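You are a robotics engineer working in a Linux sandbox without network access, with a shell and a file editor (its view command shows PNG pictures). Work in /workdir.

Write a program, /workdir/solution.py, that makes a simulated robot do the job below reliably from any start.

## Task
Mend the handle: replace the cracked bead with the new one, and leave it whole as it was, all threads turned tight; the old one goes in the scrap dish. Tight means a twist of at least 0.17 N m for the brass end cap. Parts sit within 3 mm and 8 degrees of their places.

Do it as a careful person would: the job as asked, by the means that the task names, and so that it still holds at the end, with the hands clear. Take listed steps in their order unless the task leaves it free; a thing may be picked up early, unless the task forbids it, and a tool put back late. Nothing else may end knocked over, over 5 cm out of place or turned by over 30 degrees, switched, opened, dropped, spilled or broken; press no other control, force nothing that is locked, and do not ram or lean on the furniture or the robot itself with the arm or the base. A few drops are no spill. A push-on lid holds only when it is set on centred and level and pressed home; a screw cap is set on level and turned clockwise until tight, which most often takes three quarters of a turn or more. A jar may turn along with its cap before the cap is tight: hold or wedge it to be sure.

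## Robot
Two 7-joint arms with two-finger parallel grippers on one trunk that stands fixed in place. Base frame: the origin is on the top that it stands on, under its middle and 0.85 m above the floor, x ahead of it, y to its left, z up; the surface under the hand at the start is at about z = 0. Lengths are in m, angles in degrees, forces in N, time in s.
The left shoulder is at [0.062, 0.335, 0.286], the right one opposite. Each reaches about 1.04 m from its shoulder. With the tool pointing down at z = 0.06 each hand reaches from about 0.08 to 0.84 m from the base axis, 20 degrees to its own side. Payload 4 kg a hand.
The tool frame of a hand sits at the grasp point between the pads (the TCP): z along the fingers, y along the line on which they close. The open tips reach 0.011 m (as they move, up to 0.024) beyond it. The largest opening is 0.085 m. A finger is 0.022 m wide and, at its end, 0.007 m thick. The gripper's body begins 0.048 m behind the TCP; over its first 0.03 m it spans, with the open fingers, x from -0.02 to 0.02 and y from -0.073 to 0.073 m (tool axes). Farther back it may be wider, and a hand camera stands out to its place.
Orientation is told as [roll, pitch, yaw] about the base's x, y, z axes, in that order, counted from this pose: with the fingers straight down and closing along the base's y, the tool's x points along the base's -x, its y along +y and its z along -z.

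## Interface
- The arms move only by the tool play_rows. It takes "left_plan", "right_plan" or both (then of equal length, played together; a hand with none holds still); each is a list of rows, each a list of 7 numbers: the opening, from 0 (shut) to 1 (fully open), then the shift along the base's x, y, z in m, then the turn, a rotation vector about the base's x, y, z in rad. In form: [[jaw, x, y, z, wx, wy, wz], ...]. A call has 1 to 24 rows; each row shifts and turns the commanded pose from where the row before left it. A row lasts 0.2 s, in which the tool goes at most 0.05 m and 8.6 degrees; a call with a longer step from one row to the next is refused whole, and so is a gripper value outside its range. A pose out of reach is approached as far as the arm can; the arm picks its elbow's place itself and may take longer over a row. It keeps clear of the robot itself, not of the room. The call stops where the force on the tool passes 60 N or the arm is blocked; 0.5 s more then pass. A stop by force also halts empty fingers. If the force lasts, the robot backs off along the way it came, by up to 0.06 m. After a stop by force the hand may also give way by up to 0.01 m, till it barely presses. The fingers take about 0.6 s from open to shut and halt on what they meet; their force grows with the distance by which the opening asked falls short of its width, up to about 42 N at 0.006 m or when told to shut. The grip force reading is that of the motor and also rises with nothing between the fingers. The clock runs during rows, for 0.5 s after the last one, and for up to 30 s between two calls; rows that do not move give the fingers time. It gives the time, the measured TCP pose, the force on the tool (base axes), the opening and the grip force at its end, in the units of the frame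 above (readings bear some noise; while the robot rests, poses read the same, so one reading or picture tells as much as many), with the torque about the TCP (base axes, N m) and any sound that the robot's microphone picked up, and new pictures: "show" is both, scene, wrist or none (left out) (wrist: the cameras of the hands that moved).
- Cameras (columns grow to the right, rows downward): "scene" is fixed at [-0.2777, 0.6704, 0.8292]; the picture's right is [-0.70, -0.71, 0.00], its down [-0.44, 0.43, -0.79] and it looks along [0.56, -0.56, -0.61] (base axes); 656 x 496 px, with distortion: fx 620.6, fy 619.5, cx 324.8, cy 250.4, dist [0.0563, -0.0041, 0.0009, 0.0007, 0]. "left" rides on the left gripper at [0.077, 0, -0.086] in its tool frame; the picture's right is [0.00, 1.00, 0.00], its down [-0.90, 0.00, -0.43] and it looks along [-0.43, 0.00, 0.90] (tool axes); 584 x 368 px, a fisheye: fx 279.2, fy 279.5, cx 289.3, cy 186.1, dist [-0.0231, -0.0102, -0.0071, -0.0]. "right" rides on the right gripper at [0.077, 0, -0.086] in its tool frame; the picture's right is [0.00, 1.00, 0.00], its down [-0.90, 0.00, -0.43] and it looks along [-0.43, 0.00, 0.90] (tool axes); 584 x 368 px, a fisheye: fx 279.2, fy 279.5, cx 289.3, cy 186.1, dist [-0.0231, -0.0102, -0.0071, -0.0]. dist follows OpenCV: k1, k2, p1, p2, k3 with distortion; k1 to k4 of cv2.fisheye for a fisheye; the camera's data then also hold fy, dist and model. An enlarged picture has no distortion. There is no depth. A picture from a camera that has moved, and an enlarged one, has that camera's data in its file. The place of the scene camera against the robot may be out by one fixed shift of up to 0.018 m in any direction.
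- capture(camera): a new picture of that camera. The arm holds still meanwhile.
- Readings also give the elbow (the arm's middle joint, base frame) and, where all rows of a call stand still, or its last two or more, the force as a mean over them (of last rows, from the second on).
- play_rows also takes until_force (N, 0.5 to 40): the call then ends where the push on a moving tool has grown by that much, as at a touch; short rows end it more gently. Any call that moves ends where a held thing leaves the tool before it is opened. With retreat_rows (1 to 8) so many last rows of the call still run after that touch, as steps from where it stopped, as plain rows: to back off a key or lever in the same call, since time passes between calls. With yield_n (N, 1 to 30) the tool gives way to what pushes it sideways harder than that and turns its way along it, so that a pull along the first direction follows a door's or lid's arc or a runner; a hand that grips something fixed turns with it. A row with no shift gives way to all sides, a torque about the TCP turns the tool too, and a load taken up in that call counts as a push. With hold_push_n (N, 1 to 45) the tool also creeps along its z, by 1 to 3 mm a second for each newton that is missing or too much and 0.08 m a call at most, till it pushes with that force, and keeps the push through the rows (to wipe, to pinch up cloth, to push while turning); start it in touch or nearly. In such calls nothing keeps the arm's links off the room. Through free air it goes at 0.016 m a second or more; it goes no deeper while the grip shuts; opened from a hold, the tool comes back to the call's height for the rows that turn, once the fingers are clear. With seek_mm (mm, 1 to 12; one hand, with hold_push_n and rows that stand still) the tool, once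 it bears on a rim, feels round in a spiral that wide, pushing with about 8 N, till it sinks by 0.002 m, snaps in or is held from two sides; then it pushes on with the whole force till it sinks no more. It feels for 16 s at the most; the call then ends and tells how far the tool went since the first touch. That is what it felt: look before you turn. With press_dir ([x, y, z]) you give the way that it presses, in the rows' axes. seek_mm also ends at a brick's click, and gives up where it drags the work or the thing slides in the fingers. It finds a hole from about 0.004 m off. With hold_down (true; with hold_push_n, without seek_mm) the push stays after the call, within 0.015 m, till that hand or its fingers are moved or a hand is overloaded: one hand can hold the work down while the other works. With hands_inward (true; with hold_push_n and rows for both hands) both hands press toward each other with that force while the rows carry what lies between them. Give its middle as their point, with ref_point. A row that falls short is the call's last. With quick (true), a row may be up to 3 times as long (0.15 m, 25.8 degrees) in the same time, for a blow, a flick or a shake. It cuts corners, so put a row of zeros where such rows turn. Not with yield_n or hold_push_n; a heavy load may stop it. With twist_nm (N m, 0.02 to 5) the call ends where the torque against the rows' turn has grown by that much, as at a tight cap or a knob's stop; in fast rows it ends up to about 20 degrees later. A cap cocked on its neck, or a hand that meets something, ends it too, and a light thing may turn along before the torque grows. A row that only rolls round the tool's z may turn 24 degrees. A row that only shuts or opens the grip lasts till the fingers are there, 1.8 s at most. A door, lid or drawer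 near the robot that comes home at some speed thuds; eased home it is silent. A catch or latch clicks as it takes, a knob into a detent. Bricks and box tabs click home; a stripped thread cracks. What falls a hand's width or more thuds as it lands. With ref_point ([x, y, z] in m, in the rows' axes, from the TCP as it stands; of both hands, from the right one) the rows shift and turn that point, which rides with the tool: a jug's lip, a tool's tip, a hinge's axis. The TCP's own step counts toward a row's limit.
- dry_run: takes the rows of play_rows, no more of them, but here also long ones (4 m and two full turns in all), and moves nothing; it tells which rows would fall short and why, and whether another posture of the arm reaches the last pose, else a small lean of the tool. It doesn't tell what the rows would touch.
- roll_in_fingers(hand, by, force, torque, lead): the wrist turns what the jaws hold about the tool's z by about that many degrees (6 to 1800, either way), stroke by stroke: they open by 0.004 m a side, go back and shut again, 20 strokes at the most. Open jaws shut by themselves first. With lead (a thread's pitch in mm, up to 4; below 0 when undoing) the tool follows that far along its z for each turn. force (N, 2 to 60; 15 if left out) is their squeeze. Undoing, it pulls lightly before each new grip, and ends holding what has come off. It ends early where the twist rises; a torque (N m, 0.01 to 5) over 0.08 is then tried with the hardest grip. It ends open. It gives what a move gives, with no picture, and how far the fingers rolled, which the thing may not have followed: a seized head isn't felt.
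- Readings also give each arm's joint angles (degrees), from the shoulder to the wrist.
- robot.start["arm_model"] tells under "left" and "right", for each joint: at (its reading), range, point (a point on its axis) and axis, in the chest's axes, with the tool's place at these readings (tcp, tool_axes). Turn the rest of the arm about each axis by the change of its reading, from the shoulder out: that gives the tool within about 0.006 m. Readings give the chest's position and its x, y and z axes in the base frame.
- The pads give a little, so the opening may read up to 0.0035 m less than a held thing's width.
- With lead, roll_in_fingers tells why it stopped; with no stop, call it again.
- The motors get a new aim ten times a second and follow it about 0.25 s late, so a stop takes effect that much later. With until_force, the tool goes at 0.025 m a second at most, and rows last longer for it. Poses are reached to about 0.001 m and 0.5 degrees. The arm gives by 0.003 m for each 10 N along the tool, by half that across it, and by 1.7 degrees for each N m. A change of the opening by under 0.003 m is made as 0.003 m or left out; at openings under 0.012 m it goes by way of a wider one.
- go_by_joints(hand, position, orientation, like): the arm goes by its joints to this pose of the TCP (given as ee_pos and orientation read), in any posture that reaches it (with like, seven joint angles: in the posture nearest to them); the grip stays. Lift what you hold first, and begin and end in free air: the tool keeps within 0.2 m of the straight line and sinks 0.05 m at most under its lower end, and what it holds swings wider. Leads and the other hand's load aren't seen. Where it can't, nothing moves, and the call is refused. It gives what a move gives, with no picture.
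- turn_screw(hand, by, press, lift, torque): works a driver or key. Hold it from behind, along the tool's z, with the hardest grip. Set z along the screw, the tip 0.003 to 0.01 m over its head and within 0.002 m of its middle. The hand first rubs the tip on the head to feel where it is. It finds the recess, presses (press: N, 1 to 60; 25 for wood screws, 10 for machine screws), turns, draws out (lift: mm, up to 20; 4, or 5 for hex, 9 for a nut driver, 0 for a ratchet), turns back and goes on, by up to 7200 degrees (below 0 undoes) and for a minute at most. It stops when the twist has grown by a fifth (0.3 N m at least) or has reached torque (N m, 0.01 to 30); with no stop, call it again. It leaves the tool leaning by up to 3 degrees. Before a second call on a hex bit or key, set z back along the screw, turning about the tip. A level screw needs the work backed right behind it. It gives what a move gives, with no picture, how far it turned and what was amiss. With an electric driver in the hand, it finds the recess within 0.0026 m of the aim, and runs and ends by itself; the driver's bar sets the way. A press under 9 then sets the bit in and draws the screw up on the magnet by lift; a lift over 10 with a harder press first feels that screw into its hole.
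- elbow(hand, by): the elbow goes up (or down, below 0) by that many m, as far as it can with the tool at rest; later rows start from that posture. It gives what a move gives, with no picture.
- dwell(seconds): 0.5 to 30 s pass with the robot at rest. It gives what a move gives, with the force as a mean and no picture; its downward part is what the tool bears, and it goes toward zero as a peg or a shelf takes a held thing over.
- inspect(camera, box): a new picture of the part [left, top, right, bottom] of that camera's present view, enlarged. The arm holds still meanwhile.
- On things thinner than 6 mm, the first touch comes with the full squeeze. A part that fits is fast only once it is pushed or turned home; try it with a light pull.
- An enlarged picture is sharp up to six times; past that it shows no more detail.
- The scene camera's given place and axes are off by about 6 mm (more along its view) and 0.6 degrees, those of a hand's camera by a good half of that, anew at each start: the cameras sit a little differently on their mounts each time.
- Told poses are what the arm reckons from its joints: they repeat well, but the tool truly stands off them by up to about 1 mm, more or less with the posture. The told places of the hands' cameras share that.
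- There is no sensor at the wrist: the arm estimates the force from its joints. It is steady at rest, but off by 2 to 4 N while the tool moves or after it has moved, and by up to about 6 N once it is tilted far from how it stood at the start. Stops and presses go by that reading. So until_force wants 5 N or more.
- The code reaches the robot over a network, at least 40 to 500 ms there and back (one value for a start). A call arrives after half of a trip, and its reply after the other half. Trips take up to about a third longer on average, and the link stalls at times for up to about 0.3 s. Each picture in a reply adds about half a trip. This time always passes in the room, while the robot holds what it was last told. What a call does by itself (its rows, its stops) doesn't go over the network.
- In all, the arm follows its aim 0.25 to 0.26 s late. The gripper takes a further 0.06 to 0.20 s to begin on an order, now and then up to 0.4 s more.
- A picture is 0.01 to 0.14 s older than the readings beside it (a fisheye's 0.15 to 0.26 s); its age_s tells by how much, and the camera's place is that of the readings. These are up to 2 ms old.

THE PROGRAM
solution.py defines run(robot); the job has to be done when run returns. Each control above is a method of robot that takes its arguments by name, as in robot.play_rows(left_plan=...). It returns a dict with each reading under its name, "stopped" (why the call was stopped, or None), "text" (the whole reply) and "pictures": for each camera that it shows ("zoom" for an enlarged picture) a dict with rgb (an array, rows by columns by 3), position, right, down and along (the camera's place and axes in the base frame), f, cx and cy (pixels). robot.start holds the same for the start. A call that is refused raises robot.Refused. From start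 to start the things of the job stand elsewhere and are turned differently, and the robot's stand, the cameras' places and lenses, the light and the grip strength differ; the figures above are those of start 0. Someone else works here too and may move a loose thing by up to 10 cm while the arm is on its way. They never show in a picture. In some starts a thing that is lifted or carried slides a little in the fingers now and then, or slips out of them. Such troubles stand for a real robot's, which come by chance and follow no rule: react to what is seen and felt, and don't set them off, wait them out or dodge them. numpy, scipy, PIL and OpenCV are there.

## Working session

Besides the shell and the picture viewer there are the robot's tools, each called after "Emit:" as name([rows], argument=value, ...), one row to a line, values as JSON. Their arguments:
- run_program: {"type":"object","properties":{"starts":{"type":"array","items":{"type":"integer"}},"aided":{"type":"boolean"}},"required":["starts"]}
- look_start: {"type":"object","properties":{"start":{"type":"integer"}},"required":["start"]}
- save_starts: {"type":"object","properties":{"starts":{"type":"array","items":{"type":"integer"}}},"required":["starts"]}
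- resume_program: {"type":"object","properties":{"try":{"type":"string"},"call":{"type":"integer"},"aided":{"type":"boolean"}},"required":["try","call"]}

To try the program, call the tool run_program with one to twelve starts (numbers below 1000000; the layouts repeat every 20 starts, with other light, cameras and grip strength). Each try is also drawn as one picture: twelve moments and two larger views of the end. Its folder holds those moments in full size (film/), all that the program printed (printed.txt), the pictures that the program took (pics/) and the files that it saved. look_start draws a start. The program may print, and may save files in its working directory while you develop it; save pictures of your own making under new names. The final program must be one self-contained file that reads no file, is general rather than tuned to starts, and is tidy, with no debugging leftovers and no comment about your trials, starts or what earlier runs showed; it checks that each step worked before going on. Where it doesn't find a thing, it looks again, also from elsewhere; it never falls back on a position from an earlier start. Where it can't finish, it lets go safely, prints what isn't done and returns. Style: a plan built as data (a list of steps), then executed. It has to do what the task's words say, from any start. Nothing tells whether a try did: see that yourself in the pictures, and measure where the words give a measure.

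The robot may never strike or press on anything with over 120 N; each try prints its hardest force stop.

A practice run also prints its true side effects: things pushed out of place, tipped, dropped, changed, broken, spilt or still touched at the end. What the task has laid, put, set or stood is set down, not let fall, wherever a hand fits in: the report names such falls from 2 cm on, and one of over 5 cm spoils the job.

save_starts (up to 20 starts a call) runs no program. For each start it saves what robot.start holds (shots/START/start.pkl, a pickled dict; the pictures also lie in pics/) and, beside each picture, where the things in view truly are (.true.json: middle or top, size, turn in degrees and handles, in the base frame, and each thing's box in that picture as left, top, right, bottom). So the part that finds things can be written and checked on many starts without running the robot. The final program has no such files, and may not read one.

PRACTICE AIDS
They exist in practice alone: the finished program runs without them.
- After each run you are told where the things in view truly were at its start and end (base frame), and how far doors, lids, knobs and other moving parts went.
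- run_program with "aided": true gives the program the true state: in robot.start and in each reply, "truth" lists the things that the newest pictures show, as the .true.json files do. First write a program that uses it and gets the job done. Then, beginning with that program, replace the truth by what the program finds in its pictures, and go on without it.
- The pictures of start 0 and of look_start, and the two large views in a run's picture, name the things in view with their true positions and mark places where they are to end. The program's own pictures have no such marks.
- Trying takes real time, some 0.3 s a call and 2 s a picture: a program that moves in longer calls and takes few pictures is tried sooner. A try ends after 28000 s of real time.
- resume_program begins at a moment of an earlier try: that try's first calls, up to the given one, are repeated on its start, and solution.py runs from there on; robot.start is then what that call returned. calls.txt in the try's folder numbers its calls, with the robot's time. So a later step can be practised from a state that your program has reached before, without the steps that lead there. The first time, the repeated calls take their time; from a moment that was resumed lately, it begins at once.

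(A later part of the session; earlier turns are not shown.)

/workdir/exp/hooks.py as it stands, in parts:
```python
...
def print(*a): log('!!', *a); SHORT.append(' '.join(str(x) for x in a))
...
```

```bash
cd /workdir && cat src/j_job* src/k_plan*
```

```text
# ---------------------------------------------------------------- the job

ASIDE, IN_DISH, ON_ROD = "aside", "into the scrap dish", "on the rod"
SNUG, TIGHT = 0.22, 0.30    # N m


class Job:
    """Each step is a method that tells whether it is finished; it is called again while it is not."""

    def __init__(self, robot):
        self.robot, self.room = robot, Room()
        self.arms = [Arm(robot, hand) for hand in ("left", "right")]
        self.arm = self.pilot = self.lookout = None
        self.held = self.grip = None    # the part in the hand, and its pose in the tool's frame
        self.ring = None                # how the cap's ring stood
        self.tightened = False

    # ------------------------------------------------------------ steps

    def choose_hand(self):
        """Find the handle and the dish roughly; the hand on the side away from the dish does the work."""
        room = self.room
        cameras = [Camera(picture) for picture in self.robot.start["pictures"].values()]
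        room.rod = best(find_handle(camera, HANDLE) for camera in cameras)
        if room.rod.score < 0.2:
            for arm in self.arms:
                arm.park()
            cameras = [Camera(self.robot.capture(camera=name)["pictures"][name]) for name in self.robot.start["pictures"]]
            room.rod = best(find_handle(camera, HANDLE) for camera in cameras)
        if room.rod.score < 0.15:
            raise Trouble("the handle is not to be seen")
        room.dish = best(find_blobs(camera, tint(camera, DISH), room.rod.at + DISH_RIM * UP, 0.25, DISH_HALF)[0]
                         for camera in cameras)
        far_side = 2 * room.rod.at - room.dish.at
        self.arm, idle = sorted(self.arms, key=lambda arm: norm((arm.shoulder - far_side) * FLAT))
        self.pilot = Pilot(self.arm, room)
        self.lookout = Lookout(self.pilot)
        idle.park()
        return True

    def calibrate(self):
        return self.arm.calibrate() or any(self.arm.calibrate() for _ in self.lookout.handle_views())

    def survey(self):
        self.lookout.find_board()
        self.lookout.search(NEW)
        self.lookout.find_dish()
        return True

    def move(self, part, where):
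        """Do the next thing that brings a part nearer to where it belongs."""
        room = self.room
        if part == self.held:
            if where == IN_DISH:
                self.scrap()
            elif where == ASIDE or not self.grip_suits_rod():
                self.set_aside()
            else:
                self.screw_on() if part == CAP else self.thread()
        elif not room.knows(part):
            self.lookout.search(part)
        elif not self.is_at(part, where):
            if part in room.loose:
                self.fetch(part)
            else:
                self.unscrew() if part == CAP else self.unthread(part)
        return self.is_at(part, where)

    def is_at(self, part, where):
        room = self.room
        if where == ON_ROD:
            return part in room.threaded and (part != CAP or self.tightened)
        if part not in room.loose:
            return False
        return room.in_dish(room.loose[part].at) if where == IN_DISH else room.loose[part].at[2] < VICE_TOP

    def look_into_dish(self):
        self.lookout.find_dish()
        if CRACKED in self.room.loose:
            self.lookout.confirm(CRACKED)
        return True

    def inspect_handle(self):
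        """With the hand drawn back: the beads must show in their order."""
        beads = self.room.threaded[:-1]
        return any(find_handle(camera, beads).score > 0.2 for camera in self.lookout.handle_views())

    def recover(self):
        """After a trouble: note a lost part, open empty fingers and draw the hand up."""
        if self.arm:
            self.arm.play(self.arm.still(3))
            if not self.held or self.arm.opening < 0.015:
                self.let_go()
            self.arm.play(self.arm.rows([raised(self.arm.tool)], SLOW))

    # ------------------------------------------------------------ holding

    def close_on(self, part, pose):
        self.arm.set_jaws(SHUT)
        if not 0.018 < self.arm.opening < 0.031:
            raise Trouble(f"the fingers did not close on the {part}")
        self.room.forget(part)
        self.held, self.grip = part, self.arm.tool.inverse() @ pose
        self.grip.at[1] = 0
        if part != CAP:
            self.grip.frame = frame_along(self.grip.axis * np.sign(self.grip.axis @ [1, 0, -1]))

    def let_go(self, opening=OPEN):
        self.arm.set_jaws(opening)
        self.held = self.grip = None

    def held_pose(self):
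        return self.arm.tool @ self.grip

    def check_hold(self):
        if self.arm.opening < 0.015:
            raise Trouble(f"the {self.held} slipped out of the fingers")

    def see_grip(self, camera):
        """See how the held part lies in the fingers now, and tell whether that could be made out."""
        self.check_hold()
        pose = fit_held(camera, self.held, self.held_pose(), self.arm.tool.frame[:, 1])
        if pose:
            self.grip = self.arm.tool.inverse() @ pose
        return pose is not None

    def grip_suits_rod(self):
        """The cap must turn true with the wrist; a bead's bore must lead the rod past the hand."""
        if self.held == CAP:
            return angle(self.grip.axis, -UP) < 4 and norm(self.grip.at * FLAT) < 0.0025
        return 43 < angle(self.grip.axis, -UP) < 72 and self.grip.axis[0] > 0.6 and abs(self.grip.axis[1]) < 0.15

    # ------------------------------------------------------------ taking

    def come_over(self, part, height, lean, gap):
        """Bring the open hand a gap over a part on the rod; gives the part's pose and the grasp for it."""
        room = self.room
        guess = Pose(room.rod.at + height * UP, np.eye(3))
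        tool = self.pilot.approach(grasps(part, guess, lean), rod_way, part)
        if tool is None:
            raise Trouble(f"the hand cannot get at the {part}")
        self.arm.move(tool.moved(gap * UP), pace=STEADY)
        seen = self.lookout.on_rod(part, height)
        if seen is None:
            raise Trouble(f"the {part} is not to be made out on the rod")
        room.rod = Pose(seen.at * FLAT, np.eye(3))
        return seen.at_height(height), tool.moved(room.rod.at - guess.at * FLAT)

    def unscrew(self):
        arm = self.arm
        cap, tool = self.come_over(CAP, CAP_SEAT, 0, 0.04)
        self.ring = self.ring or cap
        arm.move(tool.moved(0.008 * UP), pace=SLOW)
        arm.move(tool, pace=SLOW)
        if not any("come off" in arm.roll(by=-1800, force=60, lead=-THREAD_PITCH)[1] for _ in range(5)):
            raise Trouble("the cap does not come off")
        self.close_on(CAP, Pose(arm.tool.place(grip_point(CAP, tool.frame)), np.eye(3)))
        arm.move(arm.tool.moved(0.03 * UP), pace=SLOW)
        self.check_hold()

    def unthread(self, part):
        bead, tool = self.come_over(part, seat_height(self.room.threaded.index(part)), 52, 0.008)
        self.arm.move(tool, pace=2 * CREEP)
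        self.close_on(part, Pose(bead.at, np.eye(3)))
        self.arm.move(self.arm.tool.at_height(ROD_TOP + 0.04), pace=SLOW)
        self.check_hold()

    def fetch(self, part):
        """Pick a loose part up, looking at it anew from far and from near."""
        arm = self.arm
        arm.set_jaws(OPEN)
        tool = self.approach_part(part)
        from_far = self.lookout.confirm(part)
        tool = self.approach_part(part, tool)
        arm.move(bench_way(tool)[1], pace=SLOW)
        pose = self.lookout.confirm(part)
        shift = pose.at - from_far.at
        if norm(shift) > 0.006:
            raise Trouble(f"the {part} has moved")
        arm.feel(tool.moved(shift * FLAT), pace=2 * CREEP, force=8)
        self.close_on(part, pose)
        arm.move(*bench_way(arm.tool)[1::-1], pace=STEADY)
        self.check_hold()

    def approach_part(self, part, like=None):
        """Line up for a grasp that suits the rod if there is room for one, else any; best one like a given one."""
        pose = self.room.loose[part]
        wanted = [0] if part == CAP and not is_lying(pose) else WORKING_LEANS
        options = [(tool, 5 * (lean not in wanted) + (3 * norm(turn_between(tool.frame, like.frame)) if like else 0))
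                   for lean in ANY_LEANS for tool in grasps(part, pose, lean)]
        tools, extra = zip(*options)
        tool = self.pilot.approach(tools, bench_way, part, np.array(extra))
        if tool is None:
            self.room.forget(part)
            raise Trouble(f"the hand cannot get at the {part}")
        self.arm.move(bench_way(tool)[0])
        return tool

    # ------------------------------------------------------------ putting down

    def set_aside(self):
        self.set_down(self.room.free_spots(), OPEN)

    def scrap(self):
        self.lookout.find_dish()
        self.set_down(self.room.dish_spots(), NARROW)

    def approach_spot(self, spots, opening):
        """Line up to stand the held part up if the grip allows, else to lay it so that it can be taken better."""
        part = self.held
        for lying in (False, True):
            options = placings(part, self.grip, self.arm.tool.frame, spots, lying)
            to_regrasp = options and part != CRACKED and (lying or not self.grip_suits_rod())
            tool = self.pilot.approach(options, bench_way, part, self.regrasp_costs(options) if to_regrasp else 0, opening)
            if tool:
                self.arm.move(bench_way(tool)[0])
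                return tool, lying
        raise Trouble(f"there is no room to put the {part} down")

    def regrasp_costs(self, placings):
        """For each way to put the held part down: how awkward the best grasp toward the rod would then be."""
        part, poses = self.held, [tool @ self.grip for tool in placings]
        if is_lying(poses[0]):
            ways = [[tool_frame(angle_about(UP, [1, 0, 0], end * pose.axis), -30) for pose in poses]
                    for end in ((1,) if part == CAP else (1, -1))]
        else:
            ways = [[tool_frame(heading, 0 if part == CAP else 52)] * len(poses) for heading in HEADINGS[::4]]
        return np.min([self.pilot.costs([Pose(pose.at - frame @ grip_point(part, frame), frame)
                                         for pose, frame in zip(poses, frames)], bench_way, part)
                       for frames in ways], 0)

    def set_down(self, spots, opening):
        arm, part = self.arm, self.held
        tool, lying = self.approach_spot(spots, opening)
        place = tool.place(self.grip.at)
        self.see_grip(arm.zoom(self.held_pose().at, 0.028))
        tool = holding(self.grip, tool.frame, place, lying)
        hindered = arm.feel(bench_way(tool)[1], pace=0.005, force=10)
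        self.check_hold()
        if hindered:
            self.room.taken.append(place)
            raise Trouble(f"something is in the way of the {part}")
        if not arm.feel(tool.moved(-0.014 * UP)):
            raise Trouble(f"the {part} found nothing to rest on")
        self.check_hold()
        self.room.loose[part] = self.held_pose()
        self.let_go(opening)
        arm.move(*bench_way(arm.tool)[1::-1], pace=STEADY)
        self.lookout.confirm(part)

    # ------------------------------------------------------------ putting on the rod

    def aim_at_rod(self, options):
        """Hold the part beside the rod's tip, so that one picture shows both.

        Gives the tool pose that has the part upright on the rod's axis, at the height 0.
        """
        room, arm = self.room, self.arm
        tool = self.pilot.approach(options, rod_way, self.held)
        if tool is None:
            raise Trouble(f"the {self.held} cannot be brought upright over the rod")
        tool = holding(self.grip, tool.frame, room.rod.at + (ROD_TOP + middle_height(self.held) + 0.01) * UP)
        arm.move(tool.moved(0.02 * UP if self.held == CAP else 0.022 * unit(tool.frame[:, 0] * FLAT)))
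        near = room.rod.at + ROD_TOP * UP
        camera = arm.zoom((near + self.held_pose().at) / 2, 0.032)
        if not self.see_grip(camera):
            self.set_aside()
            raise Trouble("the part was not to be made out in the fingers")
        if not self.grip_suits_rod():
            raise Trouble(f"the {self.held} has slid in the fingers")
        tip = fit_tip(camera, near)
        return holding(self.grip, tool.frame, (tip.at if tip.score > 0.7 else near) * FLAT)

    def lower_onto_rod(self, options, seat):
        """Lower the held part over the rod until it bears at its seat, feeling round where it catches."""
        arm = self.arm
        base, foot = self.aim_at_rod(options), middle_height(self.held)
        arm.move(base.moved((ROD_TOP + foot + 0.01) * UP), pace=SLOW)
        arm.move(base.moved((ROD_TOP + foot + 0.005) * UP), pace=CREEP)
        stages = [(ROD_TOP + foot + 0.001, CREEP), (LEDGE + foot - 0.004, CREEP), (seat + 0.006, 0.005), (seat - 0.005, CREEP)]
        for _ in range(4):
            for height, pace in stages:
                if seat - 0.006 < height < self.held_pose().at[2] and arm.feel(base.moved(height * UP), pace):
                    break
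            self.check_hold()
            if self.held_pose().at[2] > seat + 0.003:
                arm.seek()
                self.check_hold()
                base = arm.tool.moved(-self.held_pose().at[2] * UP)
            if self.held_pose().at[2] < seat + 0.003:
                return
        raise Trouble(f"the {self.held} does not go down the rod")

    def thread(self):
        room, arm, part = self.room, self.arm, self.held
        seat = room.rod.at + seat_height(len(room.threaded)) * UP
        self.lower_onto_rod(all_round(holding(self.grip, arm.tool.frame, seat), seat), seat[2])
        self.let_go()
        arm.move(arm.tool.moved(0.008 * UP), pace=SLOW)
        if self.lookout.on_rod(part, seat[2]):
            room.threaded.append(part)
        arm.move(raised(arm.tool), pace=STEADY)

    def screw_on(self):
        """Set the cap on so that its ring will end as it stood, and turn it until the twist rises."""
        room, arm = self.room, self.arm
        seat = room.rod.at + (CAP_SEAT + THREAD_LENGTH) * UP
        tool = holding(self.grip, arm.tool.frame, seat)
        swing = angle_about(UP, (tool @ self.grip).frame[:, 0], self.ring.frame[:, 0]) + THREAD_TURN
        self.lower_onto_rod(all_round(tool, seat, (swing, swing + 180)), seat[2])
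        self.held = self.grip = None
        room.threaded.append(CAP)
        turned, stop = 0, ""
        while "twist" not in stop and turned < 2 * THREAD_TURN:
            rolled, stop = arm.roll(by=1800, force=25, lead=THREAD_PITCH, torque=SNUG)
            turned += max(rolled, 60)
        if "twist" not in stop or turned < 0.8 * THREAD_TURN:
            raise Trouble("the cap does not run down its thread")
        arm.roll(by=30, force=60, lead=THREAD_PITCH, torque=TIGHT)
        self.let_go()
        arm.move(arm.tool.moved(0.04 * UP), pace=SLOW)
        self.tightened = self.lookout.on_rod(CAP, CAP_SEAT) is not None
        arm.move(raised(arm.tool), pace=STEADY)


# ---------------------------------------------------------------- the plan

@dataclass
class Step:
    words: str
    action: object
    details: tuple = ()
    tries: int = 2


def move_step(part, where):
    return Step(f"put the {part} {where}", Job.move, (part, where), tries=30)


def make_plan():
    above = [*HANDLE[HANDLE.index(CRACKED) + 1:], CAP]
    return [Step("find the handle", Job.choose_hand),
            Step("check the hand's camera", Job.calibrate),
            Step("find the board, the new bead and the dish", Job.survey),
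            *(move_step(part, ASIDE) for part in reversed(above)),
            move_step(CRACKED, IN_DISH),
            *(move_step(part, ON_ROD) for part in (NEW, *above)),
            Step("look into the scrap dish", Job.look_into_dish),
            move_step(CRACKED, IN_DISH),
            Step("look the handle over", Job.inspect_handle)]


def carry_out(job, step):
    for _ in range(step.tries):
        try:
            if step.action(job, *step.details):
                return True
        except (Trouble, job.robot.Refused) as trouble:
            print(f"{step.words}: {trouble}")
            job.recover()
    return False


def run(robot):
    job, plan = Job(robot), make_plan()
    for number, step in enumerate(plan):
        if not carry_out(job, step):
            if job.held:
                carry_out(job, move_step(job.held, ASIDE))
            job.recover()
            print("Not done:", "; ".join(step.words for step in plan[number:]))
            return
    print("The handle is mended.")
```

```bash
cd /workdir && cat src/c_fit* src/d_shapes* src/e_colours* src/i_eyes*
```

```text
# ---------------------------------------------------------------- fitting outlines to pictures

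class Edges:
    """Lays the outline of a known shape onto the edges of an enlarged picture.

    A shape is a function (camera, pose) -> (points on its visible edges, their tangents).
    """

    def __init__(self, camera, near):
        self.camera = camera
        self.mm = camera.scale(near) / 1000
        smooth = cv2.GaussianBlur(np.sqrt(camera.rgb.astype(np.float32) + 4), (0, 0), 1.4)
        self.dx, self.dy = (cv2.Sobel(smooth, cv2.CV_32F, i, 1 - i, scale=1 / 8) for i in (1, 0))
        self.grain = 2.5 * np.median(norm(self.dx)) + 0.02

    def outline(self, shape, pose):
        points, tangents = shape(self.camera, pose)
        pixels = self.camera.project(points)
        along = unit(self.camera.project(points + 1e-5 * tangents) - pixels)
        return points, pixels, along[:, ::-1] * [1, -1]

    def slope(self, pixels, normals):
        """How steeply the colour changes across, rather than along, an outline."""
        dx, dy = sample(self.dx, pixels), sample(self.dy, pixels)
        nx, ny = normals[:, :1], normals[:, 1:]
        return np.maximum(norm(dx * nx + dy * ny) - 0.7 * norm(dx * ny - dy * nx), 0)

    def support(self, slope):
        return slope ** 2 / (slope ** 2 + self.grain ** 2)

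    def slide(self, shape, pose, reach_mm, count=3):
        """The best few places for the outline when it is only slid across the picture."""
        _, pixels, normals = self.outline(shape, pose)
        steps = np.arange(-reach_mm * self.mm, reach_mm * self.mm + 1, 3.0)
        shifts = np.stack(np.meshgrid(steps, steps), -1).reshape(-1, 2)
        scores = self.support(self.slope(pixels + shifts[:, None], normals)).mean(1)
        found = []
        for _ in range(count):
            shift = shifts[np.argmax(scores)]
            scores[norm(shifts - shift) < self.mm] = -1
            found.append(pose.moved(shift @ self.camera.axes[:2] / self.mm / 1000))
        return found

    def refine(self, shape, pose, spread, swing=0.0, start_mm=0.7):
        """Move and turn a shape onto the nearest edges.

        spread (m, per base axis) and swing (degrees, about the shape's own axes) say how far
        from its given pose the shape is expected to be.
        """
        doubt = np.concatenate([np.ones(3) * spread, np.ones(3) * np.radians(swing)]) + 1e-9
        change = np.zeros(6)
        now = pose
        for width in np.geomspace(max(start_mm * self.mm, 1.5), 1.5, 9):
            points, pixels, normals = self.outline(shape, now)
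            offset, weight = self.nearest_edges(pixels, normals, width)
            motions = [*np.eye(3), *(np.cross(a, points - now.at) for a in now.frame.T)]
            jacobian = np.column_stack([
                np.sum((self.camera.project(points + 1e-5 * m) - pixels) * normals, 1) / 1e-5
                for m in motions]) * doubt
            weighted = jacobian.T * weight / (2.0 * width) ** 2
            change += doubt * np.linalg.solve(weighted @ jacobian + np.eye(6),
                                              weighted @ offset - change / doubt)
            now = Pose(pose.at + change[:3], pose.frame @ Rotation.from_rotvec(change[3:]).as_matrix())
        return self.scored(shape, now)

    def scored(self, shape, pose, width=1.8):
        _, pixels, normals = self.outline(shape, pose)
        return Pose(pose.at, pose.frame, float(self.nearest_edges(pixels, normals, width)[1].mean()))

    def nearest_edges(self, pixels, normals, width):
        """For each outline point: the offset to its likeliest edge, and that edge's weight."""
        reach = int(2.5 * width) + 2
        offsets = np.arange(-reach, reach + 1.0)
        slope = self.slope(pixels + offsets[:, None, None] * normals, normals)
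        before, here, after = slope[:-2], slope[1:-1], slope[2:]
        peak = (here >= before) & (here > after)
        place = offsets[1:-1, None] + peak * 0.5 * (before - after) / np.minimum(before - 2 * here + after, -1e-9)
        weight = peak * self.support(here) * np.exp(-0.5 * (place / width) ** 2)
        chosen = np.argmax(weight * np.sqrt(here), 0), np.arange(len(pixels))
        return place[chosen], weight[chosen]


def best(poses):
    return max(filter(None, poses), key=lambda pose: pose.score, default=None)


def silhouette(camera, cloud, count):
    """Evenly spaced points, with tangents, around the outline of a convex body."""
    pixels = camera.project(cloud).astype(np.float32)
    hull = cv2.convexHull(pixels, returnPoints=False).ravel()
    hull = np.append(hull, hull[0])
    run = np.append(0, np.cumsum(norm(np.diff(pixels[hull], axis=0))))
    at = np.linspace(0, run[-1], count, endpoint=False)
    return loop(np.column_stack([np.interp(at, run, cloud[hull, k]) for k in range(3)]))


def loop(points):
    return points, unit(np.roll(points, -1, 0) - np.roll(points, 1, 0))


def joined(*edges):
    return tuple(np.concatenate(column) for column in zip(*edges))


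def kept(edge, mask):
    return edge[0][mask], edge[1][mask]


BEAD_CLOUD = np.concatenate([circle(r, s * h, 48) for r, h in BEAD_PROFILE for s in (1, -1)])
CAP_CLOUD = np.concatenate([*(circle(CAP_RADIUS, s * CAP_WALL / 2, 12) for s in (1, -1)), circle(0.0046, 0.0104, 12)])
TIP_CLOUD = np.concatenate([circle(r, -d, 32) for r, d in ((0.0015, 0), (ROD_RADIUS, 0.0018), (ROD_RADIUS, 0.02))])


def bead_shape(camera, pose):
    """A bead about its middle: its outline, and the rim and bore of the face that shows."""
    facing = unit(camera.origin - pose.at) @ pose.axis
    face = np.sign(facing) * BEAD_HEIGHT / 2
    edges = [silhouette(camera, pose.place(BEAD_CLOUD), 72)]
    if abs(facing) > 0.25:
        edges += [loop(pose.place(circle(r, face, n))) for r, n in ((BEAD_FACE, 48), (BEAD_BORE, 36))]
    return joined(*edges)


def tip_shape(camera, pose):
    """The end of the rod, about the middle of its top."""
    outline = silhouette(camera, pose.place(TIP_CLOUD), 100)
    return joined(kept(outline, (pose.at - outline[0]) @ pose.axis < 0.01), loop(pose.place(circle(0.0015, 0, 16))))


def cap_shape(camera, pose):
    """The cap about the middle of its twelve-sided wall; its ring lies in the frame's xz plane."""
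    eye = pose.inverse().place(camera.origin)
    points, tangents = silhouette(camera, pose.place(CAP_CLOUD), 84)
    edges = [(pose.inverse().place(points), tangents @ pose.frame)]
    corners = circle(CAP_RADIUS, 0, 12)
    for a, b in zip(corners, np.roll(corners, 1, 0)):
        outward = unit(a + b)
        for side, face in ((UP, outward + 1.44 * UP), (-UP, -UP)):
            rim = line(a, b, 9)[1:-1] + side * CAP_WALL / 2
            if min((eye - rim[0]) @ outward, (eye - rim[0]) @ face) > 0:
                edges.append((rim, np.tile(unit(b - a), (7, 1))))
    wire, along = (v[:, [0, 2, 1]] for v in loop(circle(CAP_RING_RADIUS, 0, 40)))
    wire = wire + CAP_RING_MIDDLE * UP
    across = unit(np.cross(along, eye - wire))
    edges += [kept((wire + s * CAP_RING_WIRE * across, along), wire[:, 2] > CAP_RING_MIDDLE - 0.005) for s in (1, -1)]
    edges = joined(*edges)
    off_wire = norm(np.cross(unit(edges[0] - eye)[:, None], wire - eye)).min(1)
    points, tangents = kept(edges, off_wire > 0.95 * CAP_RING_WIRE)
    return pose.place(points), tangents @ pose.frame.T


def finger_shape(opening, sides):
    """The edges of the half-open fingertips that the hand's camera sees, about the TCP."""
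    x, back, corner, tip, rubber, thick = 0.0109, -0.0147, 0.0194, 0.0228, 0.0015, 0.0066
    strokes = [((x, rubber, back + 0.001), (x, rubber, corner - 0.002), 20),
               ((x, thick, back + 0.001), (x, thick, corner - 0.002), 20),
               ((-x, 0, back + 0.002), (-x, 0, corner - 0.003), 20),
               ((x, 0.002, back), (x, 0.006, back), 10), ((x, 0.001, corner), (x, 0.006, corner), 10),
               ((-x, 0.0003, back), (-x, 0.002, back), 4),
               ((0.007, 0, tip), (-0.005, 0, tip), 10), ((0.009, 0, back), (-0.009, 0, back), 10)]
    one = joined(*((line(a, b, n) + [0, opening / 2, 0], np.tile(unit(np.subtract(b, a)), (n, 1)))
                   for a, b, n in strokes))
    points, tangents = joined(*(tuple(v * [1, side, 1] for v in one) for side in sides))
    return lambda camera, pose: (pose.place(points), tangents @ pose.frame.T)


def fit_fingers(camera, tool, opening):
    """Where the tool seems to be in a picture: both fingers are found together, then fitted singly."""
    edges, both = Edges(camera, tool.at), finger_shape(opening, (1, -1))
    starts = [tool.moved(depth * camera.axes[2]) for depth in np.arange(-0.012, 0.013, 0.003)]
    rough = best(edges.refine(both, near, 0.005) for start in starts for near in edges.slide(both, start, 12, 1))
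    left, right = (edges.refine(finger_shape(opening, [side]), rough, 0.005, start_mm=0.4) for side in (1, -1))
    return Pose((left.at + right.at) / 2, tool.frame, min(left.score, right.score))


# ---------------------------------------------------------------- finding things by their colour

def hsv(camera):
    return cv2.cvtColor(cv2.GaussianBlur(camera.rgb, (0, 0), 0.7).astype(np.float32) / 255, cv2.COLOR_RGB2HSV)


def tint(camera, part):
    """How strongly each pixel has a part's colour, from 0 to 1."""
    hue, saturation, value = cv2.split(hsv(camera))
    middle, spread = HUES[part]
    off = (hue - middle + 180) % 360 - 180
    return np.exp(-0.5 * (off / spread) ** 2) * saturation * np.clip(value / 0.15, 0, 1)


def grid(middle, reach, step):
    steps = np.arange(-reach, reach + step / 2, step)
    return middle + np.stack([*np.meshgrid(steps, steps), np.zeros((len(steps),) * 2)], -1)


def find_handle(camera, beads):
    """The foot of the upright line along which the beads' colours follow each other."""
    feet = grid(np.array([0.35, 0.0, 0.0]), 0.75, 0.003)
    sides = feet + unit((camera.origin - feet) * FLAT) * 0.012 + 0.004 * UP
    match = np.exp(np.mean([np.log(0.03 + camera.sample(tint(camera, bead), sides + seat_height(i) * UP))
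                            for i, bead in enumerate(beads)], 0))
    match = cv2.GaussianBlur(match, (0, 0), 1.3)
    return Pose(feet.reshape(-1, 3)[np.argmax(match)], np.eye(3), float(match.max()))


def find_blobs(camera, image, middle, reach, radius, count=1):
    """The places, level with and around middle, where bright patches of this radius lie."""
    places = grid(middle, reach, radius / 4)
    inside = [camera.sample(image, places + v @ camera.axes) for v in circle(0.55 * radius, 0, 6)]
    around = [camera.sample(image, places + v @ camera.axes) for v in circle(1.7 * radius, 0, 10)]
    contrast = cv2.GaussianBlur(np.mean(inside, 0) - np.quantile(around, 0.7, axis=0).astype(np.float32), (0, 0), 1)
    found = []
    for _ in range(count):
        peak = np.unravel_index(np.argmax(contrast), contrast.shape)
        found.append(Pose(places[peak], np.eye(3), float(contrast[peak])))
        contrast[norm(places - places[peak]) < 2 * radius] = -1
    return found


def find_rectangle(camera, image, near, half):
    """The level rectangle near a point whose border best parts an image's bright from its dark."""
    corners = np.array([[1, 1, 0], [-1, 1, 0], [-1, -1, 0], [1, -1, 0]])
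    border = np.concatenate([line(a, b, 17)[1:-1] for a, b in zip(corners, np.roll(corners, 1, 0))])
    middles = grid(near, 0.012, 0.002).reshape(-1, 1, 3)
    found = []
    for yaw in range(0, 180, 2):
        frame = turn(UP, yaw)
        points = [middles + (border * np.append(half + grow, 0)) @ frame.T for grow in (-0.006, -0.002, 0.002, 0.006)]
        values = [camera.sample(image, p) for p in points]
        contrast = ((values[0] + values[1] - values[2] - values[3]) / 2 * camera.shows(points[3])).mean(1)
        found.append(Pose(middles[np.argmax(contrast), 0], frame, float(contrast.max())))
    return best(found)


def greyness(camera):
    _, saturation, value = cv2.split(hsv(camera))
    return np.clip(0.5 - saturation, 0, 1) * (value > 0.25)


# ---------------------------------------------------------------- recognising the parts

WELL_FITTED = 0.75


def resting_frames(part):
    """The ways in which a part may rest on the bench, the upright one first."""
    if part == CAP:
        fallen = [turn([0, 1, 0], tilt) @ turn(UP, spin) for tilt, spin in ((95, 0), (90, 90), (112, 90))]
        return [np.eye(3), *(turn(UP, yaw) @ frame for frame in fallen for yaw in range(0, 360, 20))]
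    return [np.eye(3), *(turn(UP, yaw) @ turn([0, 1, 0], 90) for yaw in range(0, 180, 15)),
            *(turn(UP, yaw) @ turn([0, 1, 0], 45) for yaw in range(0, 360, 45))]


def is_lying(pose):
    return abs(pose.axis[2]) < 0.7


def middle_height(part, lying=False):
    """How high above the bench the middle of a resting part is."""
    if part == CAP:
        return CAP_RADIUS if lying else CAP_WALL / 2
    return BEAD_RADIUS if lying else BEAD_HEIGHT / 2


def cracked_share(camera, bead):
    """How much of the side of a bead that faces the camera lies on thin dark lines."""
    barrel = bead.place(np.concatenate([circle(0.0131, h, 120) for h in np.linspace(-0.006, 0.006, 9)]))
    barrel = barrel[angle(barrel - bead.at, camera.origin - bead.at) < 65]
    light = cv2.GaussianBlur(camera.rgb[..., 0].astype(np.float32), (0, 0), 0.8)
    width = int(0.003 * camera.scale(bead.at)) | 1
    filled = cv2.morphologyEx(light, cv2.MORPH_CLOSE, np.ones((width, width)))
    return np.mean(camera.sample(light / (filled + 1), barrel) < 0.6) if len(barrel) else 0.0


def has_colour(camera, part, pose):
    return np.median(camera.sample(tint(camera, part), pose.at + circle(0.008, 0, 16) @ camera.axes)) > 0.13


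def fit_part(camera, part, guesses, reach_mm, spread, swing):
    """The part's pose near the first of the guesses that fits well, else the best; None if none fits."""
    edges, shape, fits = Edges(camera, guesses[0].at), cap_shape if part == CAP else bead_shape, []
    swing = (swing, swing, 8 * (part == CAP))
    for guess in guesses:
        fit = best(edges.refine(shape, start, spread, swing) for start in edges.slide(shape, guess, reach_mm, 2))
        if part == CAP:
            spun = best(edges.scored(shape, Pose(fit.at, fit.frame @ turn(UP, spin)), 3) for spin in range(-90, 90, 6))
            fit = best([fit, edges.refine(shape, spun, spread, swing)])
        fits.append(fit)
        if fit.score > WELL_FITTED:
            break
    return best(fits) if best(fits).score > (0.55 if part == CAP else 0.45) else None


def fit_fallen(camera, part, near):
    """A part that rests within two centimetres of a point, whichever way up."""
    blob = find_blobs(camera, tint(camera, part), near, 0.022, BEAD_RADIUS)[0]
    if blob.score < 0.1:
        return None
    guesses = [Pose(blob.at - 0.004 * (part == CAP) * frame[:, 2], frame) for frame in resting_frames(part)]
    fit = fit_part(camera, part, guesses, 9 if part == CAP else 4, 0.004, 8)
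    return fit if fit and fit.score > 0.55 and has_colour(camera, part, fit) else None


def fit_held(camera, part, expected, across):
    """A part in the fingers, which may have slid, or turned about the line across them."""
    guesses = [Pose(expected.at, turn(across, tilt) @ expected.frame) for tilt in (0, 15, -15, 30, -30, 50, -50)]
    return fit_part(camera, part, guesses, 10, 0.003, 5)


def fit_tip(camera, near):
    edges = Edges(camera, near)
    starts = edges.slide(tip_shape, Pose(near, np.eye(3)), 3)
    return best(edges.refine(tip_shape, start, (0.001, 0.001, 0.0001), start_mm=0.4) for start in starts)


def without(camera, image, points):
    """An image with the known parts at these points blanked out."""
    for point in points:
        if camera.shows(point):
            cv2.circle(image, np.int32(camera.project(point)).tolist(), int(0.017 * camera.scale(point)), 0, -1)
    return image


class Lookout:
    """Finds things with the cameras and keeps the room's record of them."""

    def __init__(self, pilot):
        self.pilot, self.arm, self.room = pilot, pilot.arm, pilot.room

    def views(self, points, leans=(25, 40)):
        """Pictures from the hand's camera: of each point in turn, then of each from other sides."""
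        sides = [[] for _ in points]
        for point, used in [*zip(points, sides)] * 3:
            tool = self.pilot.vantage(point, leans, used)
            if tool:
                used.append(tool)
                yield self.arm.view()

    def handle_views(self):
        return self.views([self.room.rod.at + 0.1 * UP], (45, 55))

    def find_board(self):
        room = self.room
        for camera in self.handle_views():
            rod = find_handle(camera, HANDLE)
            board = find_rectangle(camera, greyness(camera), rod.at + BOARD_TOP * UP, BOARD_HALF)
            if rod.score > 0.2 and board.score > 0.04:
                room.rod, room.board = rod, board
                return
        raise Trouble("the handle on its board is not to be seen")

    def find_dish(self):
        room = self.room
        for camera in self.views([room.dish.at, *(room.rod.at + circle(0.17, 0.02, 3))]):
            red = tint(camera, DISH)
            blob = find_blobs(camera, red, room.rod.at + (BOARD_TOP + 0.012) * UP, 0.33, DISH_HALF)[0]
            dish = find_rectangle(camera, red, blob.at, np.full(2, DISH_HALF))
            if dish.score > 0.3:
                room.dish = dish
                return
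        raise Trouble("the scrap dish is not to be seen")

    def settle(self, camera, part, pose):
        """Record a loose part, set level and onto what lies under it if the picture allows that."""
        if abs(pose.axis[2]) > 0.98:
            pose.frame = turn_onto(pose.axis, np.sign(pose.axis[2]) * UP) @ pose.frame
        height = self.room.level(pose.at) + middle_height(part, is_lying(pose))
        if abs(height - pose.at[2]) < 0.0015 + 0.15 * norm(pose.at - camera.origin) ** 2:
            pose.at = camera.on_level(camera.project(pose.at), height)
        self.room.loose[part] = pose
        return pose

    def confirm(self, part):
        """Correct the record of a loose part by a close look, or strike it out."""
        known = self.room.loose.pop(part)
        camera = self.arm.zoom(known.at, 0.038)
        pose = fit_part(camera, part, [known], 5, 0.004, 8)
        if pose is None or pose.score < WELL_FITTED:
            pose = best([pose, fit_fallen(camera, part, known.at)])
        if pose is None:
            raise Trouble(f"the {part} is not where it was thought to be")
        return self.settle(camera, part, pose)

    def on_rod(self, part, height, expected=True):
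        """The pose of a part that sits on the rod at a given height, or None."""
        at, is_cap = self.room.rod.at + height * UP, part == CAP
        camera = self.arm.zoom(at + 0.003 * UP, 0.035 if is_cap else 0.024)
        pose = fit_part(camera, part, [Pose(at, np.eye(3))], 9 if is_cap else 5, (0.003, 0.003, 0.001), 1)
        if pose and abs(pose.at[2] - height) < 0.006 and (expected or has_colour(camera, part, pose)):
            return pose
        return None

    def search(self, part):
        """Look for a part: from where the hand is, on the rod, and then all around the handle."""
        room = self.room
        if self.spot(self.arm.view(), part) or self.spot_on_rod(part):
            return
        scene = Camera(self.arm.robot.capture(camera="scene")["pictures"]["scene"])
        points = [hint.at for hint in self.hints(scene, part) if hint.score > 0.38]
        if not any(self.spot(camera, part) for camera in self.views([*points, *(room.rod.at + circle(0.13, 0.016, 4))])):
            raise Trouble(f"the {part} is nowhere to be seen")

    def hints(self, camera, part):
        """Where a picture has patches of a part's colour that are not other, known parts."""
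        room = self.room
        known = [pose.at for pose in room.loose.values()]
        known += [room.rod.at + seat_height(i) * UP for i in np.arange(0, len(room.threaded) - 0.5, 0.5)]
        image = without(camera, tint(camera, part), known)
        blobs = find_blobs(camera, image, room.rod.at + 0.016 * UP, 0.45, BEAD_RADIUS, 3)
        return [blob for blob in blobs if blob.score > 0.15 and norm(blob.at - room.rod.at) < 0.45]

    def spot(self, view, part):
        """Look closer at a view's hints; the two like-coloured beads are told apart by the cracks."""
        for hint in self.hints(view, part):
            camera = self.arm.zoom(hint.at, 0.038)
            on_vice = view.on_level(view.project(hint.at), VICE_TOP + BEAD_HEIGHT / 2)
            places = [hint.at, on_vice] if norm((on_vice - self.room.rod.at) * FLAT) < 0.07 else [hint.at]
            pose = best(fit_fallen(camera, part, place) for place in places)
            if pose and (part not in (CRACKED, NEW) or (cracked_share(camera, pose) > 0.012) == (part == CRACKED)):
                self.settle(camera, part, pose)
                return True
        return False

    def spot_on_rod(self, part):
        """A part that got away over the rod may have slid down it, or hang on its thread."""
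        room = self.room
        if CAP in room.threaded or not self.pilot.vantage(room.rod.at + LEDGE * UP, (55, 65)):
            return False
        caught = self.on_rod(part, CAP_SEAT + THREAD_LENGTH if part == CAP else LEDGE + BEAD_HEIGHT / 2, expected=False)
        if caught:
            room.loose[part] = caught
        elif part != CAP and self.on_rod(part, seat_height(len(room.threaded)), expected=False):
            room.threaded.append(part)
        return room.knows(part)
```

```bash
cd /workdir && cat exp/hooks.py exp/drop.py exp/ed.py exp/fake.py exp/t3.py exp/lg.sh; ls runs | tail -30
```

```text
# ======== dev hooks
import pickle, time, traceback
np.set_printoptions(precision=1, suppress=True, linewidth=200)
LOG = []; T0 = time.time()
def log(*a): LOG.append(' '.join(str(x) for x in a))
_print = print
def print(*a): log('!!', *a); SHORT.append(' '.join(str(x) for x in a))
SHORT = []; STATE = {'n': 0, 'truth': {}, 'pics': []}
def hl(R):
    z = R[:, 2]; x = R[:, 0]; h = z * FLAT + x * FLAT
    return '(h%.0f l%.0f)' % (np.degrees(np.arctan2(h[1], h[0])), angle(z, -UP))
def fmt(p): return 'None' if p is None else '%s ax%s s%.2f' % (p.at * 1e3, np.degrees(np.arcsin(np.clip(p.axis, -1, 1)))[:2], p.score)
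class Spy:
    def __init__(s, r): s.r = r; s.start = r.start; s.Refused = r.Refused
    def __getattr__(s, name):
        f = getattr(s.r, name)
        def g(**k):
            STATE['n'] += 1
            try: r = f(**k)
            except Exception as e: log(STATE['n'], name, 'EXC', e); raise
            for t in r.get('truth', []) or []:
                if 'centre' in t: STATE['truth'][t['name']] = t
            h = k.get('hand') or ('left' if 'left_plan' in k else 'right' if 'right_plan' in k else None)
            if name == 'dry_run':
                if 'fall short' in r['text']: log(STATE['n'], 'dry', r['text'][:260].replace('\n', ' '))
            elif h:
                R = Rotation.from_euler('xyz', r[h + '_orientation'], degrees=True).as_matrix() @ tool_frame(180, 0)
                ex = ' | '.join(l for l in r['text'].split('\n') if not l.startswith(('t:', 'left_', 'right_', 'chest', 'left joints allow', 'right joints allow', 'truth')))
                opt = {a: b for a, b in k.items() if 'plan' not in a and a not in ('hand', 'like')}
                log(STATE['n'], name, opt or '', 't%.0f/%.0f' % (r['t'], time.time() - T0), np.array(r[h + '_ee_pos']) * 1e3, hl(R), 'F', np.array(r[h + '_force']), 'op%.1f' % (r[h + '_opening'] * 1e3),
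                    'el%.2f' % r[h + '_elbow'][2], 'q', np.int32(r[h + '_joint angles'])[3:], ex[:330])
            else: log(STATE['n'], name, k)
            return r
        return g
def wrap(name, show):
    f = globals()[name]
    def g(*a, **k):
        r = f(*a, **k); log('    ', name, show(r, *a)); return r
    globals()[name] = g
def tr(part):
    t = STATE['truth'].get('brass end cap' if part == CAP else part)
    return '' if t is None else 'true %s tilt %s yaw %s' % (np.array(t['centre']) * 1e3, t['tilt'], t['yaw'])
def keep(kind, cam, part, guess, r):
    STATE['pics'].append(dict(n=STATE['n'], kind=kind, part=part, cam={**cam.__dict__, 'rgb': cv2.imencode('.png', cam.rgb)[1]}, guess=guess and guess.__dict__, fit=r and r.__dict__, truth=dict(STATE['truth'])))
    return ''
wrap('fit_part', lambda r, cam, part, g, *a: '%s %s %s %s' % (part, fmt(r), '' if r is None or part != CAP else 'yaw%.0f' % np.degrees(np.arctan2(r.frame[1, 0], r.frame[0, 0])), tr(part)) + keep('part', cam, part, g[0], r))
wrap('fit_tip', lambda r, cam, near: fmt(r) + ' near %s' % (near * 1e3) + keep('tip', cam, 'tip', Pose(near, np.eye(3)), r))
wrap('fit_fingers', lambda r, cam, tool, o: 'off %s s%.2f' % ((tool.at - r.at) @ tool.frame * 1e3, r.score))
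wrap('find_handle', lambda r, *a: fmt(r))
wrap('find_rectangle', lambda r, *a: fmt(r) + ' yaw%.0f' % np.degrees(np.arctan2(r.frame[1, 0], r.frame[0, 0])))
wrap('find_blobs', lambda r, *a: '; '.join('%s %.2f' % (b.at[:2] * 1e3, b.score) for b in r))
def wrapm(cls, name, after=None):
    f = getattr(cls, name)
    def g(self, *a, **k):
        if not after: log('==', name, *[x for x in a if isinstance(x, str)])
        r = f(self, *a, **k)
        if after: log('    ', name, after(self, r))
        return r
    setattr(cls, name, g)
for n in ('survey', 'fetch', 'set_aside', 'scrap', 'thread', 'screw_on', 'unscrew', 'unthread', 'recover', 'look_into_dish', 'inspect_handle'):
    wrapm(Job, n)
for n in ('search', 'spot_on_rod', 'find_dish'): wrapm(Lookout, n)
wrapm(Job, 'see_grip', lambda s, r: '%s %s' % (s.held, fmt(s.grip)))
wrap('cracked_share', lambda r, *a: '%.3f' % r)
_run = run
def run(robot):
    t0 = time.time()
    try: _run(Spy(robot))
    except Exception: print(traceback.format_exc())
    open('log.txt', 'w').write('\n'.join(LOG) + '\n'); pickle.dump(STATE['pics'], open('fits.pkl', 'wb'))
    _print('\n'.join(s[:90] for s in SHORT[-3:])); _print('calls', STATE['n'], 'real', int(time.time() - t0))

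# ======== dev: deliberate drops
_play = Arm.play
def play(self, rows, **options):
    if 'rng' not in STATE:
        STATE['rng'] = np.random.default_rng(int(abs(self.robot.start['left_ee_pos'][0]) * 1e4) + SEED); STATE['carry'] = 0
        STATE['drops'] = set(STATE['rng'].choice(75, NDROP, replace=False).tolist())
    if self.jaw == 0 and self.opening > .02 and len(rows) > 4 and 'seek_mm' not in options:
        STATE['carry'] += 1
        if STATE['carry'] in STATE['drops']:
            k = int(STATE['rng'].integers(1, len(rows) - 2))
            stopped = _play(self, rows[:k], **options)
            if stopped: return stopped
            log('!! DROP at', self.tool.at * 1e3)
            _play(self, [[.45, *r[1:]] for r in rows[k:k + 2]] + [[.45, 0, 0, 0, 0, 0, 0]] * 2)
            _play(self, self.still(1))
            return 'the held thing left the tool (hook)' if self.opening < .015 else _play(self, rows[k + 2:], **options)
    return _play(self, rows, **options)
Arm.play = play
SEED, NDROP = 0, 3
def sub(p,a,b,n=1):
    s=open(p).read(); assert s.count(a)>=1,(p,a); open(p,'w').write(s.replace(a,b) if n==0 else s.replace(a,b,n))
def between(p,a,b,new):
    s=open(p).read(); i=s.index(a); j=s.index(b,i) if b else len(s); open(p,'w').write(s[:i]+new+s[j:])
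A,B,C,D,EE,F,G,H,I,J,K=sorted(__import__('glob').glob('/workdir/src/*.py'))
exec(open('dev.py').read())
import time
def hl(R):
    z = R[:, 2]; x = R[:, 0]; h = z * FLAT + x * FLAT
    return '(h%.0f l%.0f cam%s)' % (np.degrees(np.arctan2(h[1], h[0])), angle(z, -UP), '+' if x[2]>-1e-3 else '-')
def mkjob(s,hand='left',v=0):
    class R: start=start(s)
    job=Job(R); T=truth0(s); arm=job.arm=job.arms[hand=='right']; job.pilot=Pilot(job.arm,job.room); job.lookout=Lookout(job.pilot); room=job.room
    arm.verdict=lambda poses:'ok'; arm.keep_elbow_high=lambda:0
    def move(*poses,**k):
        arm.tool=poses[-1]; st,q=arm.ease(arm.tool); arm.hand_roll=q[3]
        if v or st>2: print('      mv',(arm.tool.at*1e3).round(),hl(arm.tool.frame),q.round(),st.round(2))
    arm.move=move
    rod=np.array(T['green bead']['centre'])*FLAT; room.rod=Pose(rod,np.eye(3)); room.board=Pose(rod+BOARD_TOP*UP,turn(UP,0 if s==18 else 90))
    room.dish=Pose(np.array(T['dishtop']['top'])+.008*UP,np.eye(3))
    n=T['new bead']; room.loose[NEW]=Pose(np.array(n['centre'])-.0005*UP,np.eye(3) if n['tilt']!=90 else turn([0,1,0],90))
    return job
def show(tag,job,tool,target=None,op=OPEN):
    if tool is None: print(tag,None); return
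    T=stacked([tool]); print('  ',tag,(tool.at*1e3).round(),hl(tool.frame),'q',job.arm.ease(tool)[1].round(),'tight,risk',np.ravel(job.room.hand_costs(T,op,target)),np.ravel(job.room.arm_costs(job.arm,T)),job.pilot.costs([tool],bench_way,target,op))
def take(job,part,pose,tool):
    job.arm.move(tool); job.arm.set_jaws=lambda o:0; job.arm.opening=.026; job.close_on(part,pose)
def put(job,spots,op=OPEN,v=1):
    tool,ly=job.approach_spot(spots,op)
    if v: show('put %s %s'%(job.held,ly),job,tool,job.held,op)
    job.room.loose[job.held]=tool@job.grip; job.held=None; job.arm.move(tool)
def fetch(job,part):
    for _ in range(5):
        tool=job.approach_part(part); show('get '+part,job,tool,part); take(job,part,job.room.loose[part],tool)
        if job.grip_suits_rod(): break
        put(job,job.room.free_spots())
    seat=job.room.rod.at+.15*UP
    tool=job.pilot.approach(all_round(holding(job.grip,job.arm.tool.frame,seat+(part==CAP)*.08*UP),seat),rod_way,part); show('   to rod',job,tool,part); job.arm.move(tool); job.held=None
exec(open('exp/fake.py').read())
for s in (2,7,13,12,18):
    job=mkjob(s); room=job.room; print('start',s, room.loose[NEW].at*1e3); t0=time.time()
    cap=Pose(room.rod.at+CAP_SEAT*UP,np.eye(3)); tool=job.pilot.approach(grasps(CAP,cap,0),rod_way,CAP); show('cap',job,tool,CAP)
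    take(job,CAP,cap,tool); put(job,room.free_spots())
    for part in HANDLE[:1:-1]:
        bead=Pose(room.rod.at+seat_height(room.threaded.index(part))*UP,np.eye(3))
        tool=job.pilot.approach(grasps(part,bead,52),rod_way,part)
        if part in(CRACKED,HANDLE[-1]): show('rod',job,tool,part)
        take(job,part,bead,tool)
        put(job,room.free_spots()) if part!=CRACKED else put(job,room.dish_spots(),NARROW)
    fetch(job,NEW); fetch(job,'green bead')
    print('  time',round(time.time()-t0,1))
#!/bin/sh
# lg.sh run start from to [width] : condensed log
sed -n "$3,$4p" runs/$1_start$2/log.txt | grep -v ' inspect \| capture \|find_blobs' | sed -e 's/play_rows *//; s/ t[0-9]*\/[0-9]* / /; s/F \[[^]]*\] //; s/left hand would fall short//; s/(1 is at the shoulder)//; s/another posture of the arm reaches the last pose/AP/; s/; the commanded pose is now the measured one//; s/stopped in row \([0-9]*\) (left hand): the force on the tool changed by as much as was asked/TOUCH\1/; s/\.[0-9]\([] ]\)/\1/g; s/  */ /g' | cut -c1-${5:-130}
010_start18
010_start19
010_start4
010_start5
010_start6
011_start2
012_start18
012_start2
012_start4
012_start7
013_start2
014_start7
015_start0
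015_start1
015_start12
015_start13
015_start18
015_start19
015_start3
015_start6
015_start8
015_start9
016_start13
016_start18
016_start2
016_start4
016_start5
016_start7
016_start8
016_start9
```

```bash
cd /workdir && ls shots/18/pics runs/016_start18 && python3 - <<'E'
import json,glob
f=glob.glob('shots/18/pics/*scene*.true.json')[0]
d=json.load(open(f))
print(type(d))
for t in (d if isinstance(d,list) else d.get('things',d)):
    print({k:v for k,v in t.items() if k!='box'})
E
```

```text
runs/016_start18:
calls.txt
film
film.png
fits.pkl
log.txt
pics
printed.txt
solution.py

shots/18/pics:
000_left.json
000_left.png
000_left.true.json
000_right.json
000_right.png
000_right.true.json
000_scene.json
000_scene.png
000_scene.true.json
<class 'dict'>
{'name': 'brown bead', 'centre': [0.65, 0.242, 0.081], 'size': [0.027, 0.027, 0.021], 'yaw': -180.0, 'tilt': 0, 'foot_top_z': [0.071, 0.092]}
{'name': 'orange bead', 'centre': [0.65, 0.242, 0.102], 'size': [0.027, 0.027, 0.021], 'yaw': 180.0, 'tilt': 0, 'foot_top_z': [0.092, 0.113]}
{'name': 'new bead', 'centre': [0.69, 0.427, 0.011], 'size': [0.027, 0.027, 0.021], 'yaw': 27.0, 'tilt': 0, 'foot_top_z': [0.0, 0.021]}
{'name': 'green bead', 'centre': [0.65, 0.242, 0.144], 'size': [0.027, 0.027, 0.021], 'yaw': -180.0, 'tilt': 0, 'foot_top_z': [0.134, 0.155]}
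{'name': 'teal bead', 'centre': [0.65, 0.242, 0.165], 'size': [0.027, 0.027, 0.021], 'yaw': -180.0, 'tilt': 0, 'foot_top_z': [0.155, 0.176]}
{'name': 'blue bead', 'centre': [0.65, 0.242, 0.186], 'size': [0.027, 0.027, 0.021], 'yaw': -180.0, 'tilt': 0, 'foot_top_z': [0.176, 0.197]}
{'name': 'purple bead', 'centre': [0.65, 0.242, 0.207], 'size': [0.027, 0.027, 0.021], 'yaw': -180.0, 'tilt': 0, 'foot_top_z': [0.197, 0.218]}
{'name': 'brass end cap', 'centre': [0.65, 0.242, 0.235], 'size': [0.025, 0.025, 0.034], 'yaw': -180.0, 'tilt': 0, 'foot_top_z': [0.218, 0.251]}
{'name': 'cracked bead', 'centre': [0.65, 0.242, 0.123], 'size': [0.027, 0.027, 0.021], 'yaw': 180.0, 'tilt': 0, 'foot_top_z': [0.113, 0.134]}
{'name': 'scrap dish', 'top': [0.51, 0.212, 0.013], 'size': [0.08, 0.08], 'yaw': 180.0}
{'name': 'eyelet press lever', 'centre': [0.17, 0.055, 0.299], 'handles': [[0.17, 0.115, 0.378]], 'moves': 'turns', 'axis': [-1.0, 0.0, 0.0], 'pivot': [0.17, -0.04, 0.185], 'now': -0.0, 'shut_open': [0.0, 50.0]}
{'name': 'eyelet press ram', 'centre': [0.17, 0.03, 0.109], 'moves': 'slides', 'axis': [0.0, 0.0, -1.0], 'now': -0.0, 'shut_open': [0.0, 0.022]}
{'name': 'label printer print button', 'centre': [0.345, -0.19, 0.07], 'handles': [[0.345, -0.19, 0.073]], 'moves': 'slides', 'axis': [0.0, 0.0, -1.0], 'now': -0.0, 'shut_open': [0.0, 0.002]}
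{'name': 'label printer power switch', 'centre': [0.44, -0.19, 0.073], 'handles': [[0.44, -0.179, 0.075]], 'moves': 'turns', 'axis': [1.0, 0.0, 0.0], 'pivot': [0.44, -0.19, 0.072], 'now': -7.0, 'shut_open': [-7.0, 7.0]}
{'name': 'label printer lid', 'centre': [0.39, -0.266, 0.095], 'handles': [[0.39, -0.209, 0.076]], 'moves': 'turns', 'axis': [1.0, 0.0, 0.0], 'pivot': [0.39, -0.322, 0.069], 'now': -0.0, 'shut_open': [0.0, 100.0]}
```

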